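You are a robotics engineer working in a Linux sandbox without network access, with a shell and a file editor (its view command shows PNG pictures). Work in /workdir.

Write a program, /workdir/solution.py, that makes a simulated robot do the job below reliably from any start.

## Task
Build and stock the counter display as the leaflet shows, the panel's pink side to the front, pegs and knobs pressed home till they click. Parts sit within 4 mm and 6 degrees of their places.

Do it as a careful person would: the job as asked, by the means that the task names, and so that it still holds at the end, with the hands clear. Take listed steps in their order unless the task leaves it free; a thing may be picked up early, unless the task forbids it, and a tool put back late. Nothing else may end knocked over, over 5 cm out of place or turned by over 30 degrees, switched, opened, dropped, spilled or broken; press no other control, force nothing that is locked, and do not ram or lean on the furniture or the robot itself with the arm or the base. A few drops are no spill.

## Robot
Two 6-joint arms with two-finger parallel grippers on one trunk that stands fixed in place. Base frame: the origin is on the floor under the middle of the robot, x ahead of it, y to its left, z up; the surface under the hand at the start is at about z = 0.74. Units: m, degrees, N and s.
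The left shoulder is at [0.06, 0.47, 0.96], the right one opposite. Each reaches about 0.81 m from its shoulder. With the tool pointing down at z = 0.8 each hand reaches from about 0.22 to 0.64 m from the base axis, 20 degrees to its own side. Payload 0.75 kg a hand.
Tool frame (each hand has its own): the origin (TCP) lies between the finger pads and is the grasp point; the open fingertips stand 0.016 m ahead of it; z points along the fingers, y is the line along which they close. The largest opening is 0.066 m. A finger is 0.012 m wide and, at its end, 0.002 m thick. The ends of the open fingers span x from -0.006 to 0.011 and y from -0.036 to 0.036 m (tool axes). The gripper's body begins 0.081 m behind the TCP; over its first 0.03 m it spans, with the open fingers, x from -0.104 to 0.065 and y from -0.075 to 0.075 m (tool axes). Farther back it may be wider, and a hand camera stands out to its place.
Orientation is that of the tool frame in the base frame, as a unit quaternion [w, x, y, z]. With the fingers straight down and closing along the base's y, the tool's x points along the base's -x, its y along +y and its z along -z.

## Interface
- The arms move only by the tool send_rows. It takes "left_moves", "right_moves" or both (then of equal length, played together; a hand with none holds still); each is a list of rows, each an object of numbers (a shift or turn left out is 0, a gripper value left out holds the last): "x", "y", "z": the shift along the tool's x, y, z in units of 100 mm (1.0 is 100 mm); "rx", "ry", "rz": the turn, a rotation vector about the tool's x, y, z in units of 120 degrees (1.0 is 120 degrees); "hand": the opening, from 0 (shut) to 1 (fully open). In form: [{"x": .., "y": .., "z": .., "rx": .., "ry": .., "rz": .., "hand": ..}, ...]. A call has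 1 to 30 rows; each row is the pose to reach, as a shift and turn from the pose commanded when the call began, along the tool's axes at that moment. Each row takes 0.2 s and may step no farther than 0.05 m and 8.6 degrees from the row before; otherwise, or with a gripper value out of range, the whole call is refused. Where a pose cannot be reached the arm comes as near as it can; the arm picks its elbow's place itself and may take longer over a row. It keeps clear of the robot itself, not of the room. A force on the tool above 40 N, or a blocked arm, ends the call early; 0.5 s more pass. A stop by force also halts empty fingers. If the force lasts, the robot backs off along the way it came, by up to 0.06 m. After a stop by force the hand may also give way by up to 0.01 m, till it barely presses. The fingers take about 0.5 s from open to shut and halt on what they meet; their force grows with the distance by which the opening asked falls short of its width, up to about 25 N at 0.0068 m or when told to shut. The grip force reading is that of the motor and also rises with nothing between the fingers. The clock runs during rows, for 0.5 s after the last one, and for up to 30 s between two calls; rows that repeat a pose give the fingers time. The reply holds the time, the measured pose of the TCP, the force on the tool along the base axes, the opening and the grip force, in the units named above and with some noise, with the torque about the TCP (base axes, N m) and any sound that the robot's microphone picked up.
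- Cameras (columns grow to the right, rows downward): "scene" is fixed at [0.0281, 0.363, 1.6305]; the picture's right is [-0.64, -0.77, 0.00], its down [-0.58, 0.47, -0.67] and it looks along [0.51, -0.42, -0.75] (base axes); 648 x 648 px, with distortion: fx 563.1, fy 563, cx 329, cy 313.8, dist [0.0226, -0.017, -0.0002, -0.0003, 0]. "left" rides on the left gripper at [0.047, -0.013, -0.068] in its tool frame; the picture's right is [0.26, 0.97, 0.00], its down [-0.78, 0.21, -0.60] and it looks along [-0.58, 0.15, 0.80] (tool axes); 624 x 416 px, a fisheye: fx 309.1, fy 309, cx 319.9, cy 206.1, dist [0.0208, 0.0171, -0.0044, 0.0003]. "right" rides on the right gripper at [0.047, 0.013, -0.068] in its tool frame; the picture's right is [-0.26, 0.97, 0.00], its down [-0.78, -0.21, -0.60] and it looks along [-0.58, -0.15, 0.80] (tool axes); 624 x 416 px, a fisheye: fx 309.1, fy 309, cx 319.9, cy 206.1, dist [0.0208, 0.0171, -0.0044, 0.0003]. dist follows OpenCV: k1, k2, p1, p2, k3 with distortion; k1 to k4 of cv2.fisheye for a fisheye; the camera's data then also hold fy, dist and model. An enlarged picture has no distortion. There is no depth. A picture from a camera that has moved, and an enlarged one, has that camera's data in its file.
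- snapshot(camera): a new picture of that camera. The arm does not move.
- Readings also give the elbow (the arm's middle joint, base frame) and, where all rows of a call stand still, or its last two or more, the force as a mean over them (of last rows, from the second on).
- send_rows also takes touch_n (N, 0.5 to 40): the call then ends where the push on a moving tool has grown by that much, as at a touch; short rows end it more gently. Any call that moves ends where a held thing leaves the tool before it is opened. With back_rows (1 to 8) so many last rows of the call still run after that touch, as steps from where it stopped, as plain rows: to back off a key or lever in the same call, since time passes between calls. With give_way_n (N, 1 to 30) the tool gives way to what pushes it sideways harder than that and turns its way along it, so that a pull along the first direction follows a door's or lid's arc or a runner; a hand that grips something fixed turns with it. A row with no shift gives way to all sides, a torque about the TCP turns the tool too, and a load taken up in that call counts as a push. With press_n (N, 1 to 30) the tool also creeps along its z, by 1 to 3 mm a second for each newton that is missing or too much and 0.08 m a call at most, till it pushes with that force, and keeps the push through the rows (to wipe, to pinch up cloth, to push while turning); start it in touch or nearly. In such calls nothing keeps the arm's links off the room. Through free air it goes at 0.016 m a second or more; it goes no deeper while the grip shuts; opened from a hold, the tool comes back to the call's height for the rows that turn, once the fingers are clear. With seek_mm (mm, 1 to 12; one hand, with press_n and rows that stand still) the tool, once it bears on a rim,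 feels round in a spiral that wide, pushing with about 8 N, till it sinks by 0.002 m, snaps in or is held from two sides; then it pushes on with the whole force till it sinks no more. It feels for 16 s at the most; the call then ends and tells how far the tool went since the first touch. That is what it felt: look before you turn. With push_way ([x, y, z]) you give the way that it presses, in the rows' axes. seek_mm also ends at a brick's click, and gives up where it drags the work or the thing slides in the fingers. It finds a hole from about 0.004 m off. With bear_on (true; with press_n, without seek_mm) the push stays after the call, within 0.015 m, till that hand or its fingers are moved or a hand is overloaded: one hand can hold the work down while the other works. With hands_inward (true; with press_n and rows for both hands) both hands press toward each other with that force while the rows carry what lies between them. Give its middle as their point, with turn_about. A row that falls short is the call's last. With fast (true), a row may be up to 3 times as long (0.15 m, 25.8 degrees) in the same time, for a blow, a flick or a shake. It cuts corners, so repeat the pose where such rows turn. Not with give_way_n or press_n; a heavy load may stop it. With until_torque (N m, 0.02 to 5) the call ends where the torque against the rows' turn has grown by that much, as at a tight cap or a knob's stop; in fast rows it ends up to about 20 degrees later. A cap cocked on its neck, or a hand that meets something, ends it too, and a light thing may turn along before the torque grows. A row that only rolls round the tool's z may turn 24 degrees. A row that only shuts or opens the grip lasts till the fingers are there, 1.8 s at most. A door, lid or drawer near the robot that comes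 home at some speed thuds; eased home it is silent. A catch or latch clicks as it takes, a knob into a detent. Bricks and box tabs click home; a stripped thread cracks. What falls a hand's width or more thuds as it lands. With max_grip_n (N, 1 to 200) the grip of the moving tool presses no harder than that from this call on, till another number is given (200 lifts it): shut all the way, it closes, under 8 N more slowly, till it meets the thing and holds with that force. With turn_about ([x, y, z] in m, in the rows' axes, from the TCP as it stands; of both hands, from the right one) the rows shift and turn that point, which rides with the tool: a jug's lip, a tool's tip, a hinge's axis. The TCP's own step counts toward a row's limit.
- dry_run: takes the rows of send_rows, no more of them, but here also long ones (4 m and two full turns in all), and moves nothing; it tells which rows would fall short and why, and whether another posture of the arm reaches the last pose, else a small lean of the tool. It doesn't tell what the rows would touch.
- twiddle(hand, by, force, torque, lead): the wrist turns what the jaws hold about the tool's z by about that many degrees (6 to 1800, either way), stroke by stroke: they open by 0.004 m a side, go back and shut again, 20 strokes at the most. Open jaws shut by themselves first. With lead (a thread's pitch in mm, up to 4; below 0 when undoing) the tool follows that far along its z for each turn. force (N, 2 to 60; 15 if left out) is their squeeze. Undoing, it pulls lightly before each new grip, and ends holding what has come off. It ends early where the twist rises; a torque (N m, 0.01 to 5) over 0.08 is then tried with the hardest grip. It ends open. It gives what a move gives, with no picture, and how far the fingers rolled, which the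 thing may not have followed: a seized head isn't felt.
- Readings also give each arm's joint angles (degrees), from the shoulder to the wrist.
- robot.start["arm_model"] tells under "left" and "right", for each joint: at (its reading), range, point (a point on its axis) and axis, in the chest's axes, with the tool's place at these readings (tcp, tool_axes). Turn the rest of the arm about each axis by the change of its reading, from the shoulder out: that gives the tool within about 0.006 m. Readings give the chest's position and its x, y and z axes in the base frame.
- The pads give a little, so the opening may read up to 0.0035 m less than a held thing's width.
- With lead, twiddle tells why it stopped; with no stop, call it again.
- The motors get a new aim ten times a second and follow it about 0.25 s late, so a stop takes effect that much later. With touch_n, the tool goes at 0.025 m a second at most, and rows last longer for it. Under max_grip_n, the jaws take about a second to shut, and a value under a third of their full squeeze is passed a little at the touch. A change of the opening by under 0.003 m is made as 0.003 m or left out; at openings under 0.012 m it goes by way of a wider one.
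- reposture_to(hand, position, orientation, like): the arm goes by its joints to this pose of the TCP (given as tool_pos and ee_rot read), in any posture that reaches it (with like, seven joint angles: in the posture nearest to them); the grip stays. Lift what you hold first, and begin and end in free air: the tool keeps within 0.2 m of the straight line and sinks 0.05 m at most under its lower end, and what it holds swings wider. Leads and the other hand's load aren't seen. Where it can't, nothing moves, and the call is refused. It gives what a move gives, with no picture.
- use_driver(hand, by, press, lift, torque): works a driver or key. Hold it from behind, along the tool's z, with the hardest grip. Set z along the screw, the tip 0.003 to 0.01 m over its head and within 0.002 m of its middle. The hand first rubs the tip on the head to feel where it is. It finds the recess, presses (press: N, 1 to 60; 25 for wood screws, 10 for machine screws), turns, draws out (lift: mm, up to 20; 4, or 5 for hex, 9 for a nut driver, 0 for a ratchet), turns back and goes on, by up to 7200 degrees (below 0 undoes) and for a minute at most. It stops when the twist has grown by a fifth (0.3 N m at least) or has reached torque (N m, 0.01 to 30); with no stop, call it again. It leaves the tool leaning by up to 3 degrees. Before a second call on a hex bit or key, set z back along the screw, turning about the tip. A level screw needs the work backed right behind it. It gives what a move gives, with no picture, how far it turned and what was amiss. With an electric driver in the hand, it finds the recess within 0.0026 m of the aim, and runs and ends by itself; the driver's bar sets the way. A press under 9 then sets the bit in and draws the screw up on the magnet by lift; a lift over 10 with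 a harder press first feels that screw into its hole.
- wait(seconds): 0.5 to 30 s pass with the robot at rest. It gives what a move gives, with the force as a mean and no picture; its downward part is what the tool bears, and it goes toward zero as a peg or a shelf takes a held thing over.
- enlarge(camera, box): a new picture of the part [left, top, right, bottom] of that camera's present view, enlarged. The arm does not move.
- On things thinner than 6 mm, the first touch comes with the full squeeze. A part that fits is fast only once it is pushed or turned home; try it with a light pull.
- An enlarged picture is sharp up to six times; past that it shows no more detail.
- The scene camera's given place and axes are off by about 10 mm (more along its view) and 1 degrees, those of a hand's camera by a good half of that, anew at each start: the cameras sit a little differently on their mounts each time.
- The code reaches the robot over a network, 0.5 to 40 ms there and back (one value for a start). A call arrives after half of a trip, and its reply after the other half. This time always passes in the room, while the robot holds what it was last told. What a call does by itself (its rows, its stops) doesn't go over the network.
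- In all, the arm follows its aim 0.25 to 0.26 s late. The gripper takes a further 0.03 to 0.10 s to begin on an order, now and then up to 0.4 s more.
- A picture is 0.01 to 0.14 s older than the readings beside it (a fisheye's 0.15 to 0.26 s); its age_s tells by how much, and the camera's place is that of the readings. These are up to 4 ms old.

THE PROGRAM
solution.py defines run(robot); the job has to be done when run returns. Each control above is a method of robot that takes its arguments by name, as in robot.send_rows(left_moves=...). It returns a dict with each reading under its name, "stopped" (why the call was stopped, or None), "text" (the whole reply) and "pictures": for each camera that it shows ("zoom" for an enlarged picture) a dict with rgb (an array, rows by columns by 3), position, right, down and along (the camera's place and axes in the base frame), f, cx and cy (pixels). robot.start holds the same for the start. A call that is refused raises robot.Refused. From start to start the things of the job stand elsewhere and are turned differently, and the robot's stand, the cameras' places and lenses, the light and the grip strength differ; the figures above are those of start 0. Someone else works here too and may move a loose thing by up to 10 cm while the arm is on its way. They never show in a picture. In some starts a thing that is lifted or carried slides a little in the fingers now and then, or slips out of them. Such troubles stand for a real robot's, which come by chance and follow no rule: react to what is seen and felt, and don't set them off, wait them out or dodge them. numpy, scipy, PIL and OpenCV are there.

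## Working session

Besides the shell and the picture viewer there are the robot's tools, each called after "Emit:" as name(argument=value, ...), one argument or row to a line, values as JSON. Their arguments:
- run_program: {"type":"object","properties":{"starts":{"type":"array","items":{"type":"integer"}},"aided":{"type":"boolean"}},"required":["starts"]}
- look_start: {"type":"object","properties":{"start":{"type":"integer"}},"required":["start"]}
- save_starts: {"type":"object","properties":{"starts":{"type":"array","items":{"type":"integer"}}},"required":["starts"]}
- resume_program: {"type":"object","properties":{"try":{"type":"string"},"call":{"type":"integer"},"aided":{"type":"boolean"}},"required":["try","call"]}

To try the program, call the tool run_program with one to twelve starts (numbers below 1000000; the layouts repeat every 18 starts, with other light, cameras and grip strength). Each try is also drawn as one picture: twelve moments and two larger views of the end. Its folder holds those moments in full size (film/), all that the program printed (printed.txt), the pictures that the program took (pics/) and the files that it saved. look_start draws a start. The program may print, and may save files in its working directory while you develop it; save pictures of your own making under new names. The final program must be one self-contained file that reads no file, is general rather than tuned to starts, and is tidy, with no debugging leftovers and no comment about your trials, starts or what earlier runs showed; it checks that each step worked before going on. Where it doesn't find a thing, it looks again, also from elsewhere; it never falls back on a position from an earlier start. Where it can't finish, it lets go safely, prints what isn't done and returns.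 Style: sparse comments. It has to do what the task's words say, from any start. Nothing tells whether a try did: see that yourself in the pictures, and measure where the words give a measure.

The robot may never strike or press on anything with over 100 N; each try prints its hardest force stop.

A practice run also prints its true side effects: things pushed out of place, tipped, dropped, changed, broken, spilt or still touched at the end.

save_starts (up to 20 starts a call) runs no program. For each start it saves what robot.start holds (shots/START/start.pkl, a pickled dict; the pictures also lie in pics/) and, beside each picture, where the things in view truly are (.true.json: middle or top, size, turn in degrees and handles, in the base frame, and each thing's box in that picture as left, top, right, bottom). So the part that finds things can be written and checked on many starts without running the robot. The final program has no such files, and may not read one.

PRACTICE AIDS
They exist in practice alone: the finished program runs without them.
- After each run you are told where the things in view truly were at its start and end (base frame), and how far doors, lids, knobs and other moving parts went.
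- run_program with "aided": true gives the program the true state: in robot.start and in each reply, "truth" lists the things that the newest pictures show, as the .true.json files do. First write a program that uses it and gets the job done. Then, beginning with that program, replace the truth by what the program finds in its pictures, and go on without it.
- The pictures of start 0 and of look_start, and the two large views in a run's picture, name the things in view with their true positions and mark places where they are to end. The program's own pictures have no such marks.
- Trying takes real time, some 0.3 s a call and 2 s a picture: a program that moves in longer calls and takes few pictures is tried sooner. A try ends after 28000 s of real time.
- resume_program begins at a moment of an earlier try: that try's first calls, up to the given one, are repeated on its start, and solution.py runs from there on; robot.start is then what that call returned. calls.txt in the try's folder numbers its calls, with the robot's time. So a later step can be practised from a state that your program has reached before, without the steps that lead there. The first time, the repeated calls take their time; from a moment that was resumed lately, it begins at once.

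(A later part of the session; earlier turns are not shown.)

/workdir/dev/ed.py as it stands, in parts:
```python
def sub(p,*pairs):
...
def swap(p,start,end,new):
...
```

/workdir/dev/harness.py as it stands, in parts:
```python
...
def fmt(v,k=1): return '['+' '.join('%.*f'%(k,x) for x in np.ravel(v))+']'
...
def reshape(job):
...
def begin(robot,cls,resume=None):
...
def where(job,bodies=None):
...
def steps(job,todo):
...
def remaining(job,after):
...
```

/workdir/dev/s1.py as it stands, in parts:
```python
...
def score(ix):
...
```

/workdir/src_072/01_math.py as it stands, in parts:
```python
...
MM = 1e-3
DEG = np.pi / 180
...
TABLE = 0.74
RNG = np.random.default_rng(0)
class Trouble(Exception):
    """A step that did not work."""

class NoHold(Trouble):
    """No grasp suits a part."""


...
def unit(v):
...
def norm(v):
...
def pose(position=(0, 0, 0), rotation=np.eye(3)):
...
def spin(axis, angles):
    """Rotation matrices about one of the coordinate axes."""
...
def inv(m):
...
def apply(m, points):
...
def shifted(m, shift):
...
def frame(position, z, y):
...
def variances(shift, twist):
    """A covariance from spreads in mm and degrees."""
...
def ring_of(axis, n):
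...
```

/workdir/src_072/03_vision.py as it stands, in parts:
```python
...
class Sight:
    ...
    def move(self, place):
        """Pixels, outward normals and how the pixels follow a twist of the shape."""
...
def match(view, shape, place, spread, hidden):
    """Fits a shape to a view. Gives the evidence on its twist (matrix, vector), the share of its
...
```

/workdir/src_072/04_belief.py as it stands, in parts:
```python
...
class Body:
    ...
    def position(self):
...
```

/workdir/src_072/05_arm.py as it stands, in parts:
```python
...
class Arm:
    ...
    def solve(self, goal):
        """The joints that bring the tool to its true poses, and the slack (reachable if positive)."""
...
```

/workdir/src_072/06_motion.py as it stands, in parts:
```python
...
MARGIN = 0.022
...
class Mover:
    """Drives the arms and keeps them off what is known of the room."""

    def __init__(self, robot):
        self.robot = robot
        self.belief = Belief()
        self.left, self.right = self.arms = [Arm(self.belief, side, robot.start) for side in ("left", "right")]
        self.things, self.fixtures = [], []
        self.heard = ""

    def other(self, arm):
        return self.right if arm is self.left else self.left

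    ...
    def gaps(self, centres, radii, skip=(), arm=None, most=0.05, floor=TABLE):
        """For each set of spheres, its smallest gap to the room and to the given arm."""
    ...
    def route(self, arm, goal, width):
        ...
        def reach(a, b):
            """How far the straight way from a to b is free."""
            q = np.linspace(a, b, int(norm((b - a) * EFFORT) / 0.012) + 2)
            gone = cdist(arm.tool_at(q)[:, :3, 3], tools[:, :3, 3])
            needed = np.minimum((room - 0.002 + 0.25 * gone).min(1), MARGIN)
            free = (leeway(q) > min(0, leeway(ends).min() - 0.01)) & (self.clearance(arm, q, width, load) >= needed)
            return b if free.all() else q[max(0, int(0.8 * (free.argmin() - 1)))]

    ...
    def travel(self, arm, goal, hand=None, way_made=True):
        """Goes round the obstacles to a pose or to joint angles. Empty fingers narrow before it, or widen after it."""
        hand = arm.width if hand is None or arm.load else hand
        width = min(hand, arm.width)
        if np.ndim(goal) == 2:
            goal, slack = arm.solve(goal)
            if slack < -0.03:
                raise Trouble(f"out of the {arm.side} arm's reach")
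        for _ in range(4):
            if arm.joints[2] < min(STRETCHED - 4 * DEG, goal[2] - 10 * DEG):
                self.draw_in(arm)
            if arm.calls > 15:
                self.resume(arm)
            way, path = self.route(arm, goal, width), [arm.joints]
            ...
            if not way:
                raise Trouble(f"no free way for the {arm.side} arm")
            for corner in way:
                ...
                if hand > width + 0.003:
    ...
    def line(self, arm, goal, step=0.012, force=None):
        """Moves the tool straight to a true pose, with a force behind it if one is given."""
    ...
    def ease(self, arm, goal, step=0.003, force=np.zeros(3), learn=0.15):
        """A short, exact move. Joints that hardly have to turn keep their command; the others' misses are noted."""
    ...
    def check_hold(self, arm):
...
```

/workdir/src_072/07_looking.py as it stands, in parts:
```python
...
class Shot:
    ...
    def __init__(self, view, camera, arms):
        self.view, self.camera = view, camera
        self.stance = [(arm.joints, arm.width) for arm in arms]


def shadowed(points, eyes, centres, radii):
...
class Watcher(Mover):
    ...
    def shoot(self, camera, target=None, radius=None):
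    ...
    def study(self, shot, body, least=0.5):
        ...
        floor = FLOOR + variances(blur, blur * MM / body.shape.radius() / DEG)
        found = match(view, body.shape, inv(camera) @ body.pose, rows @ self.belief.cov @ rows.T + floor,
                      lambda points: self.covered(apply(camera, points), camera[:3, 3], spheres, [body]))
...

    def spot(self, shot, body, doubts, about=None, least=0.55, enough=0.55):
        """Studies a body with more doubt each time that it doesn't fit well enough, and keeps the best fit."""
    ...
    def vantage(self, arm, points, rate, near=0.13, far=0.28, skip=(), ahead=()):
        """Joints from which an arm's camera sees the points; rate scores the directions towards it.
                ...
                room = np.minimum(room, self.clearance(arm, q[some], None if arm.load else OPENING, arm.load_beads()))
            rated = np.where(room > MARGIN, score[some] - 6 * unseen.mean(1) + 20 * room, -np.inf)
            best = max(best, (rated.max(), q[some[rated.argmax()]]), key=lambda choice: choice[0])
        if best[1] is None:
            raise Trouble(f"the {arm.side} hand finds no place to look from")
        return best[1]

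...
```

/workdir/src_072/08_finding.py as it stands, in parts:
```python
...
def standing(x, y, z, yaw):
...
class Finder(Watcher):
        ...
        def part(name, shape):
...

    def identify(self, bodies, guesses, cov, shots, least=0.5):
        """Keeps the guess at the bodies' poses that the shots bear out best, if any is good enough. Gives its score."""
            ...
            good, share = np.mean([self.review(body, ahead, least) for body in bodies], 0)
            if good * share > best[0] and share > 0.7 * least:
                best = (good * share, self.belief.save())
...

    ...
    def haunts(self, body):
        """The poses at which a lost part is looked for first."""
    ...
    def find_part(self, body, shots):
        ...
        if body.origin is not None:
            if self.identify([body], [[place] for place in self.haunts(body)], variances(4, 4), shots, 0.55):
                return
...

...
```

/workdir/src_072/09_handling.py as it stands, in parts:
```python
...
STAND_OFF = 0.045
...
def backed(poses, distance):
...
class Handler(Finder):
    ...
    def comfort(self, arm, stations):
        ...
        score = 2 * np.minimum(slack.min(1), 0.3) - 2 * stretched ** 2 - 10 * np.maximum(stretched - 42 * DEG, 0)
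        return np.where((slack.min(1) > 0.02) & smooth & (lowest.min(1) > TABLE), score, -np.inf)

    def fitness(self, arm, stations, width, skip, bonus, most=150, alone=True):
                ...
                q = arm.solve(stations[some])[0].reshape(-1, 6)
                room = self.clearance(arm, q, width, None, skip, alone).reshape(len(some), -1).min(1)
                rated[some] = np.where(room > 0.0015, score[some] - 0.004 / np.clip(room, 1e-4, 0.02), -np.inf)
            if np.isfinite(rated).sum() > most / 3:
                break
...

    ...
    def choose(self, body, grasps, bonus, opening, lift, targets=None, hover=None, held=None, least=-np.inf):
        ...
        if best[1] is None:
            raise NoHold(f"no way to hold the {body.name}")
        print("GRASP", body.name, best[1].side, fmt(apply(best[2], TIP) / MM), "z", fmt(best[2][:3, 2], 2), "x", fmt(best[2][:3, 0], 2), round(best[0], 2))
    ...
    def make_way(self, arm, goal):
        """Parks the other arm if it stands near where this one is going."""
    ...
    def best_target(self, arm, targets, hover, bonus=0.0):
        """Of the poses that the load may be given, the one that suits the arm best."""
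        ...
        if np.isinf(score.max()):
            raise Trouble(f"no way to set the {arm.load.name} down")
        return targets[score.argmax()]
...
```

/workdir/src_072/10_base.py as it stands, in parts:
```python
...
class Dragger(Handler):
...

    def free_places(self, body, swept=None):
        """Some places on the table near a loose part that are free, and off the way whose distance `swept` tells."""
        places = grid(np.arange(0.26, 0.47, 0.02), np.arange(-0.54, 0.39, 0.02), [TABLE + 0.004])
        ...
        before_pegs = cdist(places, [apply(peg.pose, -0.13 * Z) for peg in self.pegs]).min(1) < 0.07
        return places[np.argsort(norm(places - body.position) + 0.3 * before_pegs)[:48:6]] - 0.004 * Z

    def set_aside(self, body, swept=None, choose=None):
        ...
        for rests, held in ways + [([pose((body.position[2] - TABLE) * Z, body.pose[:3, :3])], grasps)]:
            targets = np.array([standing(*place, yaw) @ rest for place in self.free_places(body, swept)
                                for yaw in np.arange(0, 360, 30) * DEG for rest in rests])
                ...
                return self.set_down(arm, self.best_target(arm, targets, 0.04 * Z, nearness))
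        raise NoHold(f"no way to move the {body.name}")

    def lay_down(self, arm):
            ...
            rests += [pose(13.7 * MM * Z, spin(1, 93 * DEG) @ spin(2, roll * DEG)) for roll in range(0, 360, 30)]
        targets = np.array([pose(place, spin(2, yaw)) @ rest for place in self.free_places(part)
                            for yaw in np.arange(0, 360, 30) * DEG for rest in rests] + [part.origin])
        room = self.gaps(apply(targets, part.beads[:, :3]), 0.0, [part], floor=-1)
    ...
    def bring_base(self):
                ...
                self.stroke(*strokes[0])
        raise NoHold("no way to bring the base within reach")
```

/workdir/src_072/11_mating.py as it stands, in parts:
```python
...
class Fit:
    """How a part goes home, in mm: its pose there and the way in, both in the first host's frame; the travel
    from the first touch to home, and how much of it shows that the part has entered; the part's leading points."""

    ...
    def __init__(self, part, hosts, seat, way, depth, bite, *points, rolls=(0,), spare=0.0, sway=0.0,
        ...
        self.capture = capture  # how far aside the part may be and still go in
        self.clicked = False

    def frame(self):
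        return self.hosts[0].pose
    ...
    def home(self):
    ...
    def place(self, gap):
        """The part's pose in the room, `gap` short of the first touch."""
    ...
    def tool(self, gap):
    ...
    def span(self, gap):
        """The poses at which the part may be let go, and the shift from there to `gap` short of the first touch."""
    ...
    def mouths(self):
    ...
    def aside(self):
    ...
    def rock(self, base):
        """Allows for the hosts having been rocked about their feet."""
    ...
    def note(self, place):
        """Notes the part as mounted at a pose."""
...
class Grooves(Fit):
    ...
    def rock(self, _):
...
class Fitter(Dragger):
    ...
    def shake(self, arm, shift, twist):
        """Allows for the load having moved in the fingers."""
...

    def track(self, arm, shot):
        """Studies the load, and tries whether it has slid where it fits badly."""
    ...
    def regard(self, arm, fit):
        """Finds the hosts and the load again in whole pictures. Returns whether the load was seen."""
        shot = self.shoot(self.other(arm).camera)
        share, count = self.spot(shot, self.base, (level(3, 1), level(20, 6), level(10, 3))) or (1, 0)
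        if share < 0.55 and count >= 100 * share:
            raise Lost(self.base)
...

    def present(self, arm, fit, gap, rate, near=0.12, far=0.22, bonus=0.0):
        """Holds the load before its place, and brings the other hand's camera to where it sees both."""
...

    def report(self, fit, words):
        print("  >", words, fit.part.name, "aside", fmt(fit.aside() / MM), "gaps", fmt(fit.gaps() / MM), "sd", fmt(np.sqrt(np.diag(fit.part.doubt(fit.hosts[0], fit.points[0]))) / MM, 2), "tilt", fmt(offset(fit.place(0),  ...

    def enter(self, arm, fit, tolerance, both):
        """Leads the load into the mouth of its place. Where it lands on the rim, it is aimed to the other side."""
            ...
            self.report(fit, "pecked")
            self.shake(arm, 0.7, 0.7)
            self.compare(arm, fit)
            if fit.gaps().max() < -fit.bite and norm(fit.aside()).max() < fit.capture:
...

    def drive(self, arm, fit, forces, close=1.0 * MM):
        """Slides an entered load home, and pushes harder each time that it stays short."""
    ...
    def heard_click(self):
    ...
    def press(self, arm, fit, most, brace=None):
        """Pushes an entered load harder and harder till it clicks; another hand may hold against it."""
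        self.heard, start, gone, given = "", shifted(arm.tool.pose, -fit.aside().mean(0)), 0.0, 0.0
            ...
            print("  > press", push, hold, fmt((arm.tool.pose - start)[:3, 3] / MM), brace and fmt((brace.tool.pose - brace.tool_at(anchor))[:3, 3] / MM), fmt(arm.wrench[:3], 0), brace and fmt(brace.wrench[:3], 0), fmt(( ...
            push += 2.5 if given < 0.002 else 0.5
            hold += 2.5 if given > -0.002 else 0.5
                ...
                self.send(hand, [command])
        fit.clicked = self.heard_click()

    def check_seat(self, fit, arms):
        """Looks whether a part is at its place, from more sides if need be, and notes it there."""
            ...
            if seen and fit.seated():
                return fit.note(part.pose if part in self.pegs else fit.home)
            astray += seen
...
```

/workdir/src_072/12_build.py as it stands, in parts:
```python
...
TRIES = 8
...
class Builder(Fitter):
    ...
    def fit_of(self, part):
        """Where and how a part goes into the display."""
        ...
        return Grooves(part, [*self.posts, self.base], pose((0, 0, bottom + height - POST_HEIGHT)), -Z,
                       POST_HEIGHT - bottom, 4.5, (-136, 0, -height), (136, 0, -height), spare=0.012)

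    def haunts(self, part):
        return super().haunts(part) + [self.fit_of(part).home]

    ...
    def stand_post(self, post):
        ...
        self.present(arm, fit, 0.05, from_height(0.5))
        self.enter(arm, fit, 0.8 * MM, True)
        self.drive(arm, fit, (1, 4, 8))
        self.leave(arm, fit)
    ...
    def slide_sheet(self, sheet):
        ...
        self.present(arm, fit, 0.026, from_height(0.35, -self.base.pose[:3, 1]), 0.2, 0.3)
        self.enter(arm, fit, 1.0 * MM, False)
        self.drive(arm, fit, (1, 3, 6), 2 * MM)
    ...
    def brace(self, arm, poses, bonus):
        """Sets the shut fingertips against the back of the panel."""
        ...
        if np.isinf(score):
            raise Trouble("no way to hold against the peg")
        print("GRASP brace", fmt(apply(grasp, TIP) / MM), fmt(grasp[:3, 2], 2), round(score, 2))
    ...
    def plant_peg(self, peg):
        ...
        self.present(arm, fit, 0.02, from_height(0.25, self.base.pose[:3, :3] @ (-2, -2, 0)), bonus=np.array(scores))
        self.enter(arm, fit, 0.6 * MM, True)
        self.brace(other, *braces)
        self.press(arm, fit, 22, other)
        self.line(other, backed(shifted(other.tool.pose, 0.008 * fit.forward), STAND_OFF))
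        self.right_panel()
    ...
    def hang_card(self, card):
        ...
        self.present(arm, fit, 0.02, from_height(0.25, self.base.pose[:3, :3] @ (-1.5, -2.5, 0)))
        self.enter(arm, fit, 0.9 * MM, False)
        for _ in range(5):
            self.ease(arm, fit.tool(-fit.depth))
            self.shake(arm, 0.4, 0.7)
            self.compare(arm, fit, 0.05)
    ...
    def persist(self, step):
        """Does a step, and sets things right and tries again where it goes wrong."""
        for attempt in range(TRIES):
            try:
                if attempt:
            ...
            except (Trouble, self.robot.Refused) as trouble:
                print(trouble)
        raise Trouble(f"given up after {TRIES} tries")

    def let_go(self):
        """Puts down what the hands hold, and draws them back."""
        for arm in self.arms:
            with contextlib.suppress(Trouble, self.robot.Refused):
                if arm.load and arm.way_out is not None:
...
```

```bash
cd /workdir; cp -r src src_073; cat dev/ed.py | head -30; cat > /tmp/e.py <<'E'
from ed import *
sub('01_math.py',
('''class NoHold(Trouble):
    """No grasp suits a part."""
''','''class NoWay(Trouble):
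    """There is too little room or reach for a move."""


class NoHold(NoWay):
    """No grasp suits a part."""

    def __init__(self, body):
        super().__init__(f"no way to hold the {body.name}")
        self.body = body
'''))
sub('06_motion.py',
('''    """Drives the arms and keeps them off what is known of the room."""
''','''    """Drives the arms and keeps them off what is known of the room."""

    daring = 0  # the margins shrink with it, once a step has found no way
'''),
('''(room - 0.002 + 0.25 * gone).min(1), MARGIN)''','''(room - 0.002 + gone / (4 + self.daring)).min(1), MARGIN - 0.003 * self.daring)'''),
('''raise Trouble(f"out of the {arm.side} arm's reach")
        for _''','''raise NoWay(f"out of the {arm.side} arm's reach")
        for _'''),
('''raise Trouble(f"no free way''','''raise NoWay(f"no free way'''),
('''slack < -0.03:''','''slack < -0.03 - 0.01 * self.daring:'''))
sub('07_looking.py',
('''        self.stance = [(arm.joints, arm.width) for arm in arms]
''','''        self.stance = [(arm.joints, arm.width) for arm in arms]
        self.vague = np.zeros(3)  # how far off the sizes in it may put a thing, along the line of sight
'''),
('''        found = match(view, body.shape, inv(camera)''','''        floor[:3, :3] += np.outer(*[shot.vague @ body.pose[:3, :3]] * 2)
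        found = match(view, body.shape, inv(camera)'''),
('''np.where(room > MARGIN, score[some]''','''np.where(room > MARGIN - 0.003 * self.daring, score[some]'''),
('''raise Trouble(f"the {arm.side} hand finds''','''raise NoWay(f"the {arm.side} hand finds'''))
sub('08_finding.py',
('''    def identify(self, bodies, guesses, cov, shots, least=0.5):''','''    def identify(self, bodies, guesses, cov, shots, least=0.5, within=np.inf):'''),
('''            if good * share > best[0] and share > 0.7 * least:''',
'''            if good * share > best[0] and share > 0.7 * least and norm(bodies[0].position - guess[0][:3, 3]) < within:'''),
('''self.haunts(body)], variances(4, 4), shots, 0.55):''','''self.haunts(body)], variances(4, 4), shots, 0.55, 0.013):'''))
sub('09_handling.py',
('''np.where((slack.min(1) > 0.02) & smooth & (lowest.min(1) > TABLE), score, -np.inf)''',
'''np.where((slack.min(1) > 0.02 - 0.015 * self.daring) & smooth & (lowest.min(1) > TABLE), score, -np.inf)'''),
('''.reshape(len(some), -1).min(1)
''','''.reshape(len(some), -1).min(1)
                room += self.daring * MM
'''),
('''raise NoHold(f"no way to hold the {body.name}")''','''raise NoHold(body)'''),
('''raise Trouble(f"no way to set the''','''raise NoWay(f"no way to set the'''))
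sub('10_base.py',
('''    def free_places(self, body, swept=None):
        """Some places on the table near a loose part that are free, and off the way whose distance `swept` tells."""''',
'''    def free_places(self, body, near, swept=None):
        """Some free places for a part near a point of the table, off the way whose distance `swept` tells."""'''),
('''norm(places - body.position) + 0.3''','''norm(places - near) + 0.3'''),
('''            targets = np.array([standing(*place, yaw) @ rest for place in self.free_places(body, swept)''',
'''            targets = np.array([standing(*place, yaw) @ rest for place in self.free_places(body, body.position, swept)'''),
('''raise NoHold(f"no way to move the {body.name}")''','''raise NoHold(body)'''),
('''        targets = np.array([pose(place, spin(2, yaw)) @ rest for place in self.free_places(part)
''','''        places = np.vstack([self.free_places(part, near) for near in (part.position, (0.33, 0.3 * arm.sign, TABLE))])
        targets = np.array([pose(place, spin(2, yaw)) @ rest for place in places
'''),
('''raise NoHold("no way to bring the base within reach")''','''raise NoHold(self.base)'''))
sub('11_mating.py',
('''        self.clicked = False

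''','''        self.view = None  # how to look at it: a rating of the directions, and the least and greatest distance
        self.clicked = False

'''),
('''    def track(self, arm, shot):''','''    def disturb(self, arm, fit, shift, twist):
        """Allows for the load and its hosts having touched."""
        self.shake(arm, shift, twist)
        fit.rock(self.base)

    def track(self, arm, shot):'''),
('''        shot = self.shoot(self.other(arm).camera)
        share''','''        shot = self.shoot(self.other(arm).camera)
        shot.vague = 0.01 * (fit.mouths().mean(0) - shot.camera.position)
        share'''),
('''            self.shake(arm, 0.7, 0.7)
            self.compare(arm, fit, 0.06)''','''            self.disturb(arm, fit, 0.7, 0.7)
            self.compare(arm, fit, 0.06)'''),
('''            self.shake(arm, 0.7, 0.7)
            self.compare(arm, fit, 0.05)''','''            self.disturb(arm, fit, 0.7, 0.7)
            self.compare(arm, fit, 0.05)'''),
('''        """Pushes an entered load harder and harder till it clicks; another hand may hold against it."""''',
'''        """Pushes the load harder and harder till it clicks; another hand may hold against it.
        Returns whether it went in at all."""'''),
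('''            push += 2.5 if given''','''            if push >= 12 and gone - given < 0.0012:
                break
            push += 2.5 if given'''),
('''        fit.clicked = self.heard_click()
''','''        fit.clicked = self.heard_click()
        return fit.clicked or gone - given >= 0.0012
'''),
('''                return fit.note(part.pose if part in self.pegs else fit.home)''',
'''                slants = part in self.pegs and part.pose[:3, 2] @ fit.forward > np.cos(4 * DEG)
                return fit.note(part.pose if slants else fit.home)'''))
swap('11_mating.py','    def present(','    def report(','''    def look_on(self, arm, fit, rate):
        """Brings the other hand's camera to where it sees the load and its place, and leaves the load its way."""
        other, end = self.other(arm), fit.tool(fit.spare - fit.depth)
        ahead = arm.solve(np.array([fit.tool(0), end, backed(end, STAND_OFF)]))[0]
        points = np.vstack([fit.mouths(), apply(fit.part.pose, fit.points)])
        self.travel(other, self.vantage(other, points, rate, *fit.view[1:], ahead=ahead), hand=OPENING)

    def present(self, arm, fit, gap, rate, near=0.12, far=0.22, bonus=0.0):
        """Holds the load before its place, under the other hand's eyes."""
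        fit.view = rate, near, far
        fit.seat[:3, :3] = (inv(fit.frame()) @ self.best_target(arm, *fit.span(gap), bonus))[:3, :3]
        self.make_way(arm, fit.tool(gap))
        self.travel(arm, fit.tool(gap))
        self.check_hold(arm)
        arm.way_out = fit.tool(gap)
        for whim in range(3):
            self.look_on(arm, fit, lambda ways: rate(ways) + 2 * whim * ways @ unit(RNG.normal(size=3)))
            if self.regard(arm, fit):
                return
        raise Trouble(f"the {fit.part.name} is not to be seen in the hand")

    def compare(self, arm, fit, radius=0.03):
        """Measures the load against its hosts in enlarged pictures of its leading points. Returns whether they fit."""
        camera, doubts = self.other(arm).camera, [variances(0, 0), variances((1, 1, 4), 0.3)]
        for point in fit.points:
            gap = np.clip(fit.gaps().mean(), 0, 0.04)
            target = apply(fit.place(gap / 2), point)
            shot = self.shoot(camera, target, radius + gap / 2)
            shot.vague = 0.025 * (target - camera.position)
            seen = [self.spot(shot, host, doubts[:1 + (host in self.posts)], None, 0.45) for host in fit.hosts]
            if any(found and found[0] < 0.3 for found in seen + [self.track(arm, shot)]):
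                if not self.regard(arm, fit):
                    raise Trouble(f"the {fit.part.name} is not to be seen in the hand")
                break
        self.report(fit, "seen")

    def look_across(self, arm, fit):
        """Compares from another side and comes back, since one view tells little of the distances along it."""
        other = self.other(arm)
        first, sight = other.joints, unit(other.camera.position - fit.mouths().mean(0))
        whim = unit(RNG.normal(size=3))
        self.look_on(arm, fit, lambda ways: 0.3 * fit.view[0](ways) - 5 * (ways @ sight) ** 2 + 0.3 * ways @ whim)
        print("  > across", fmt(sight, 2), fmt(unit(other.camera.position - fit.mouths().mean(0)), 2))
        self.compare(arm, fit)
        self.travel(other, first)

''')
swap('11_mating.py','    def enter(','    def drive(','''    def peck(self, arm, fit, lead, tolerance, back=0.0):
        """Aims the load at its place, shifted by `lead`, and moves it a little way in."""
        for gap in (0.0035, 0.002, 0.003, 0.002, 0.003, 0.002):
            self.ease(arm, shifted(fit.tool(gap + back), lead))
            self.report(fit, "eased")
            if norm(fit.aside() - lead).max() < tolerance:
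                break
        self.ease(arm, shifted(fit.tool(-min(fit.bite + 0.003 + fit.sway, fit.depth)), lead), 0.0015, learn=0)
        self.report(fit, "pecked")

    def enter(self, arm, fit, tolerance):
        """Leads the load into the mouth of its place. Where it lands on the rim, it is aimed to the other side."""
        lead = np.zeros(3)
        for attempt in range(8):
            if fit.gaps().min() < 0.008:
                self.line(arm, shifted(arm.tool.pose, (fit.gaps().min() - 0.014) * fit.forward), 0.008)
            elif fit.gaps().min() > 0.019:
                self.line(arm, fit.tool(0.016), 0.008)
            self.ease(arm, fit.tool(0.009 + fit.sway * (attempt > 0)))
            self.disturb(arm, fit, 0.2, 0.3)
            if attempt % 2 == 0:
                self.look_across(arm, fit)
            self.compare(arm, fit)
            if norm(fit.aside()).max() > 0.008 or fit.gaps().min() < 0.001:
                continue
            self.peck(arm, fit, lead, tolerance)
            self.disturb(arm, fit, 0.7, 0.7)
            self.compare(arm, fit)
            if fit.gaps().max() < -fit.bite and norm(fit.aside()).max() < fit.capture:
                return
            lead = 0.7 * lead - 0.4 * fit.aside()[fit.gaps().argmax()] + 0.0003 * RNG.choice(ring_of(fit.forward, 8))
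            lead *= min(1, 1.5 * tolerance / norm(lead))
            print("  > lead", fmt(lead / MM))
        raise Trouble(f"the {fit.part.name} does not go in")

''')
sub('11_mating.py',('''leading points. Returns whether they fit."""''','''leading points."""'''))
sub('12_build.py',
('''(136, 0, -height), spare=0.012)''','''(136, 0, -height), spare=0.012, capture=0.007)'''),
('''        return super().haunts(part) + [self.fit_of(part).home]''','''        home = self.fit_of(part).home
        return super().haunts(part) + [home] * bool(norm(home[:2, 3] - part.position[:2]) < 0.08)'''),
('''0.8 * MM, True)
        self.drive''','''0.8 * MM)
        self.drive'''),
('''1.0 * MM, False)''','''1.0 * MM)'''),
('''raise Trouble("no way to hold against''','''raise NoWay("no way to hold against'''),
('''        self.enter(arm, fit, 0.6 * MM, True)
        self.brace(other, *braces)
        self.press(arm, fit, 22, other)
''','''        self.enter(arm, fit, 0.6 * MM)
        self.brace(other, *braces)
        leads = [fit.frame()[:3, :3] @ (1.4 * MM * way) for way in (0 * X, X, -X, Z, -Z)]
        while not self.press(arm, fit, 22, other) and leads:
            self.peck(arm, fit, leads.pop(0), 0.5 * MM, fit.sway)
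'''),
('''        self.enter(arm, fit, 0.9 * MM, False)
        for _ in range(5):
            self.ease(arm, fit.tool(-fit.depth))
            self.shake(arm, 0.4, 0.7)''','''        self.enter(arm, fit, 0.9 * MM)
        for _ in range(5):
            self.ease(arm, fit.tool(-fit.depth))
            self.disturb(arm, fit, 0.4, 0.7)'''),
('''0.8 * MM, True)
        self.press''','''0.8 * MM)
        self.press'''),
('''0.9 * MM, False)''','''0.9 * MM)'''),
('''        for attempt in range(TRIES):
''','''        self.daring = 0
        for attempt in range(TRIES):
'''),
('''                print(trouble)
''','''                print(trouble)
                self.daring = min(self.daring + isinstance(trouble, NoWay), 4)
                if isinstance(trouble, NoHold) and attempt % 3 == 1:
                    trouble.body.lost = True
'''),
('''        """Puts down what the hands hold, and draws them back."""
''','''        """Puts down what the hands hold, and draws them back."""
        self.daring = 2
'''))
E
./py /tmp/e.py && ./py mk.py /tmp/f.py && ./py lint.py /tmp/f.py; cat solution_dev.py
```

```text
def sub(p,*pairs):
    p='/workdir/src/'+p if not p.startswith('/') else p
    s=open(p).read()
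    for a,b in pairs:
        assert s.count(a)==1,(p,s.count(a),a)
        s=s.replace(a,b)
    open(p,'w').write(s)
def swap(p,start,end,new):
    p='/workdir/src/'+p;s=open(p).read()
    a=s.index(start);b=s.index(end,a+1) if end else len(s)
    open(p,'w').write(s[:a]+new+s[b:])
2899 lines 147449 chars; longest 120
unknown attrs [('Refused', 1072), ('Refused', 2866), ('Refused', 2877), ('Refused', 2883), ('enlarge', 1221), ('equations', 168), ('reposture_to', 1070), ('send_rows', 1037), ('snapshot', 1221), ('start', 922), ('start', 1209), ('stop', 646)]
never read ['run']
unused globals ['functools', 'run']
long []
import sys; sys.path.insert(0,'/workdir/dev')
from harness import *
def run(robot):
    w=begin(robot,Builder);lib.TRIES=5
    print(steps(w,w.steps()))
```

```bash
cd /workdir; sed -i '/^import functools$/d' src/01_math.py; grep -n "functools" src/*.py; grep CHECKPOINT runs/073_start90/log.txt | tail -2; cat > solution.py <<'E'
import sys; sys.path.insert(0,'/workdir/dev')
from harness import *
def run(robot):
    w=begin(robot,Builder,'073_start90/peg1');lib.TRIES=3
    print(steps(w,remaining(w,'peg1')[:2]))
E
```

```text
CHECKPOINT panel 296
CHECKPOINT peg1 358
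```

Emit:
resume_program(
  try="073_start90",
  call=358,
)

```text
start 90: the program ran to its end; ended at 1006 s after 144 calls; force stops 0; side effects: none; picture: runs/075_start90/film.png
truly, at the start (base frame, m): display base middle [0.605, -0.134, 0.757], turned -91.0 degrees; grooved post middle [0.555, 0.28, 0.854], turned -180.0 degrees; grooved post middle [0.555, 0.21, 0.854], turned -180.0 degrees; pink peg panel middle [0.746, 0.2, 0.81], turned -90.0 degrees; header sign middle [0.695, 0.2, 0.769], turned -90.0 degrees; red hair tie card middle [0.625, -0.442, 0.784], turned -90.0 degrees; yellow hair tie card middle [0.565, -0.358, 0.784], turned -90.0 degrees; blue hair tie card middle [0.625, -0.358, 0.784], turned -90.0 degrees; purple hair tie card middle [0.565, -0.442, 0.784], turned -90.0 degrees; black elastics tub middle [0.466, 0.053, 0.761], turned 86.0 degrees; orange elastics tub middle [0.322, -0.303, 0.761], turned 94.0 degrees; green elastics tub middle [0.43, -0.168, 0.761], turned 79.0 degrees; pink post knob middle [0.505, 0.294, 0.752], turned -87.0 degrees; pink post knob middle [0.532, 0.142, 0.754], turned 82.0 degrees; display peg middle [0.466, -0.331, 0.761], turned -90.0 degrees; display peg middle [0.466, -0.377, 0.761], turned -90.0 degrees
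truly, at the end (base frame, m): display base middle [0.338, 0.019, 0.757], turned -88.0 degrees; grooved post middle [0.382, 0.163, 0.858], turned -89.0 degrees; grooved post middle [0.39, -0.122, 0.858], turned 91.0 degrees; pink peg panel middle [0.386, 0.022, 0.84], turned -89.0 degrees; header sign middle [0.695, 0.2, 0.769], turned -90.0 degrees; red hair tie card middle [0.625, -0.442, 0.784], turned -90.0 degrees; yellow hair tie card middle [0.565, -0.358, 0.784], turned -90.0 degrees; blue hair tie card middle [0.625, -0.358, 0.784], turned -90.0 degrees; purple hair tie card middle [0.565, -0.442, 0.784], turned -90.0 degrees; black elastics tub middle [0.37, 0.266, 0.761], turned -70.0 degrees; orange elastics tub middle [0.322, -0.303, 0.761], turned 94.0 degrees; green elastics tub middle [0.262, -0.374, 0.761], turned 26.0 degrees; pink post knob middle [0.507, 0.294, 0.752], turned -94.0 degrees; pink post knob middle [0.447, 0.346, 0.752], turned 86.0 degrees; display peg middle [0.358, 0.114, 0.887], turned -87.0 degrees; display peg middle [0.36, 0.053, 0.887], turned -88.0 degrees
True
```

```bash
cd /workdir; ./lg 075 | grep -v "^#\|lift\|eased" | awk '/regarded/{f=1} /^STEP/{f=0;print} f' | cut -c1-110 | grep -v "press [1-9][0-9]" | head -60
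```

```text
STEP peg2 t=769.0 08:09:03
  > regarded peg aside [-0.0 1.0 2.7] gaps [22.4] sd [0.90 1.40 0.46] tilt [0.0 1.3 1.0]
  > across [-0.49 0.84 0.23] [-0.06 0.07 1.00]
   see 0387_004_l panel 0.99 118 [0.9 0.5 -0.6][0.2 -0.0 -0.3]
   see 0387_004_l peg 0.86 140 [-0.3 0.5 0.4][-0.7 -0.5 0.0]
  > seen peg aside [-0.0 0.4 1.8] gaps [7.6] sd [0.23 0.47 0.53] tilt [-0.6 -0.3 0.2]
   see 0391_005_l panel 0.94 184 [-0.7 -0.6 -0.1][-0.0 -0.1 0.1]
   see 0391_005_l peg 0.82 153 [0.8 -0.2 -0.6][0.3 -0.1 0.1]
  > seen peg aside [-0.0 0.5 0.5] gaps [7.1] sd [0.21 0.38 0.23] tilt [-0.4 -0.5 0.2]
  > pecked peg aside [0.0 -0.1 0.4] gaps [-2.9] sd [0.35 0.48 0.36] tilt [0.1 0.3 -0.3]
   see 0395_006_l panel 0.95 141 [-6.1 -1.4 1.8][-0.9 0.0 0.0]
   see 0395_006_l peg 0.79 149 [0.3 -0.2 -0.3][0.2 -0.1 0.1]
  > seen peg aside [0.0 -0.1 0.2] gaps [-1.0] sd [0.41 0.54 0.25] tilt [-0.5 0.7 -0.3]
GRASP brace [-31.0 6.4 -31.0] [0.59 -0.41 -0.70] 0.15
   see 0398_007_l panel 0.85 284 [-0.4 1.7 -0.7][-0.3 0.2 0.1]
   see 0400_008_l panel 0.82 256 [-0.1 -0.1 -0.0][-0.0 0.1 -0.0]
  > braced [-0.3 -1.7 -1.2][-0.0 0.0 0.2] [35 44 68 44 79 10]
  > press 2.0 2.0 [0.4 1.1 -0.1] [0.0 0.1 0.1] [-11 -9 1] [17 -11 -5] [6.5 2.1 14.1]
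  > press 4.5 4.5 [1.0 1.0 0.2] [0.0 0.3 0.3] [-10 -9 0] [11 -4 -1] [2.8 4.0 15.5]
  > press 7.0 7.0 [1.2 0.9 0.1] [-0.5 0.5 0.8] [-14 -12 1] [6 1 -2] [3.6 6.3 18.9]
  > press 9.5 9.5 [1.6 1.1 0.0] [-0.6 0.8 0.9] [-20 -17 -1] [14 -3 -1] [5.6 8.3 24.1]
   see 0429_009_r panel 0.98 150 [-0.1 -2.1 0.1][0.6 0.0 -0.1]
   see 0429_009_r peg 0.95 251 [2.4 -1.3 -0.5][-0.6 0.0 -0.0]
  > left peg 0.95 252 [0.2 -0.1 -0.5][-0.6 0.0 0.0]
CHECKPOINT peg2 429
STEP peg3 t=886.9 08:11:06
  > regarded peg aside [0.0 -2.8 -1.0] gaps [21.0] sd [0.52 1.26 0.51] tilt [-1.2 0.9 -0.7]
  > across [-0.26 0.89 0.37] [-0.43 0.60 0.67]
   see 0458_014_l panel 0.90 112 [0.0 -1.5 0.5][0.4 -0.1 0.2]
   see 0458_014_l peg 0.87 158 [-1.6 -1.0 0.2][0.7 -0.1 0.3]
  > seen peg aside [-0.0 1.5 2.3] gaps [7.1] sd [0.42 0.58 0.55] tilt [0.5 -0.3 0.5]
   see 0461_015_l panel 1.00 150 [-0.3 0.6 0.2][-0.1 0.1 -0.1]
   see 0461_015_l peg 0.89 149 [0.1 0.6 -0.3][0.1 -0.3 -0.7]
  > seen peg aside [-0.0 2.1 2.6] gaps [7.0] sd [0.26 0.49 0.35] tilt [0.5 -0.4 -0.2]
  > pecked peg aside [-0.0 0.1 0.1] gaps [-4.0] sd [0.38 0.56 0.44] tilt [0.1 0.0 -0.3]
   see 0469_016_l panel 1.00 135 [-0.4 4.8 0.2][-2.1 0.1 0.1]
   see 0469_016_l peg 0.87 152 [0.0 0.1 -0.4][0.3 -0.3 -0.3]
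  > seen peg aside [-0.0 0.0 0.0] gaps [0.6] sd [0.30 0.62 0.36] tilt [-1.7 0.3 -0.6]
GRASP brace [31.0 6.4 -31.0] [0.70 -0.41 -0.59] -0.03
   see 0473_017_l panel 0.83 248 [0.0 0.6 0.1][-0.2 -0.0 -0.1]
   see 0475_018_l panel 0.84 217 [-0.1 0.4 -0.2][-0.0 0.1 0.0]
  > braced [0.0 -1.4 -2.7][0.1 -0.3 0.3] [38 51 60 55 76 7]
  > press 2.0 2.0 [-0.1 0.7 -0.7] [-0.1 0.3 0.5] [-13 -14 -0] [1 1 -5] [5.9 7.1 17.2]
  > press 4.5 4.5 [1.6 0.5 -0.8] [-0.5 0.1 0.7] [-16 -17 -4] [12 -5 -0] [7.1 10.6 25.4]
  > press 7.0 7.0 [2.3 0.3 -0.4] [-0.3 0.0 1.2] [-19 -18 -2] [15 -7 -2] [6.1 10.9 24.3]
  > press 9.5 9.5 [3.0 0.4 -0.3] [-0.6 -0.1 3.3] [-16 -9 1] [-0 7 -1] [3.8 6.2 16.6]
   see 0502_019_r panel 0.99 68 [-0.0 0.9 0.3][-0.2 0.0 -0.0]
   see 0502_019_r peg 0.94 203 [1.3 -0.1 -0.5][-1.7 -0.5 -0.0]
  > left peg 0.94 203 [0.1 -0.0 -0.4][-1.4 -0.5 -0.0]
CHECKPOINT peg3 502
```

```bash
cd /workdir; sed -i 's/lib.TRIES=5/lib.TRIES=6/' solution_dev.py; cp solution_dev.py solution.py; cp -r src src_076
```

```text
(no output)
```

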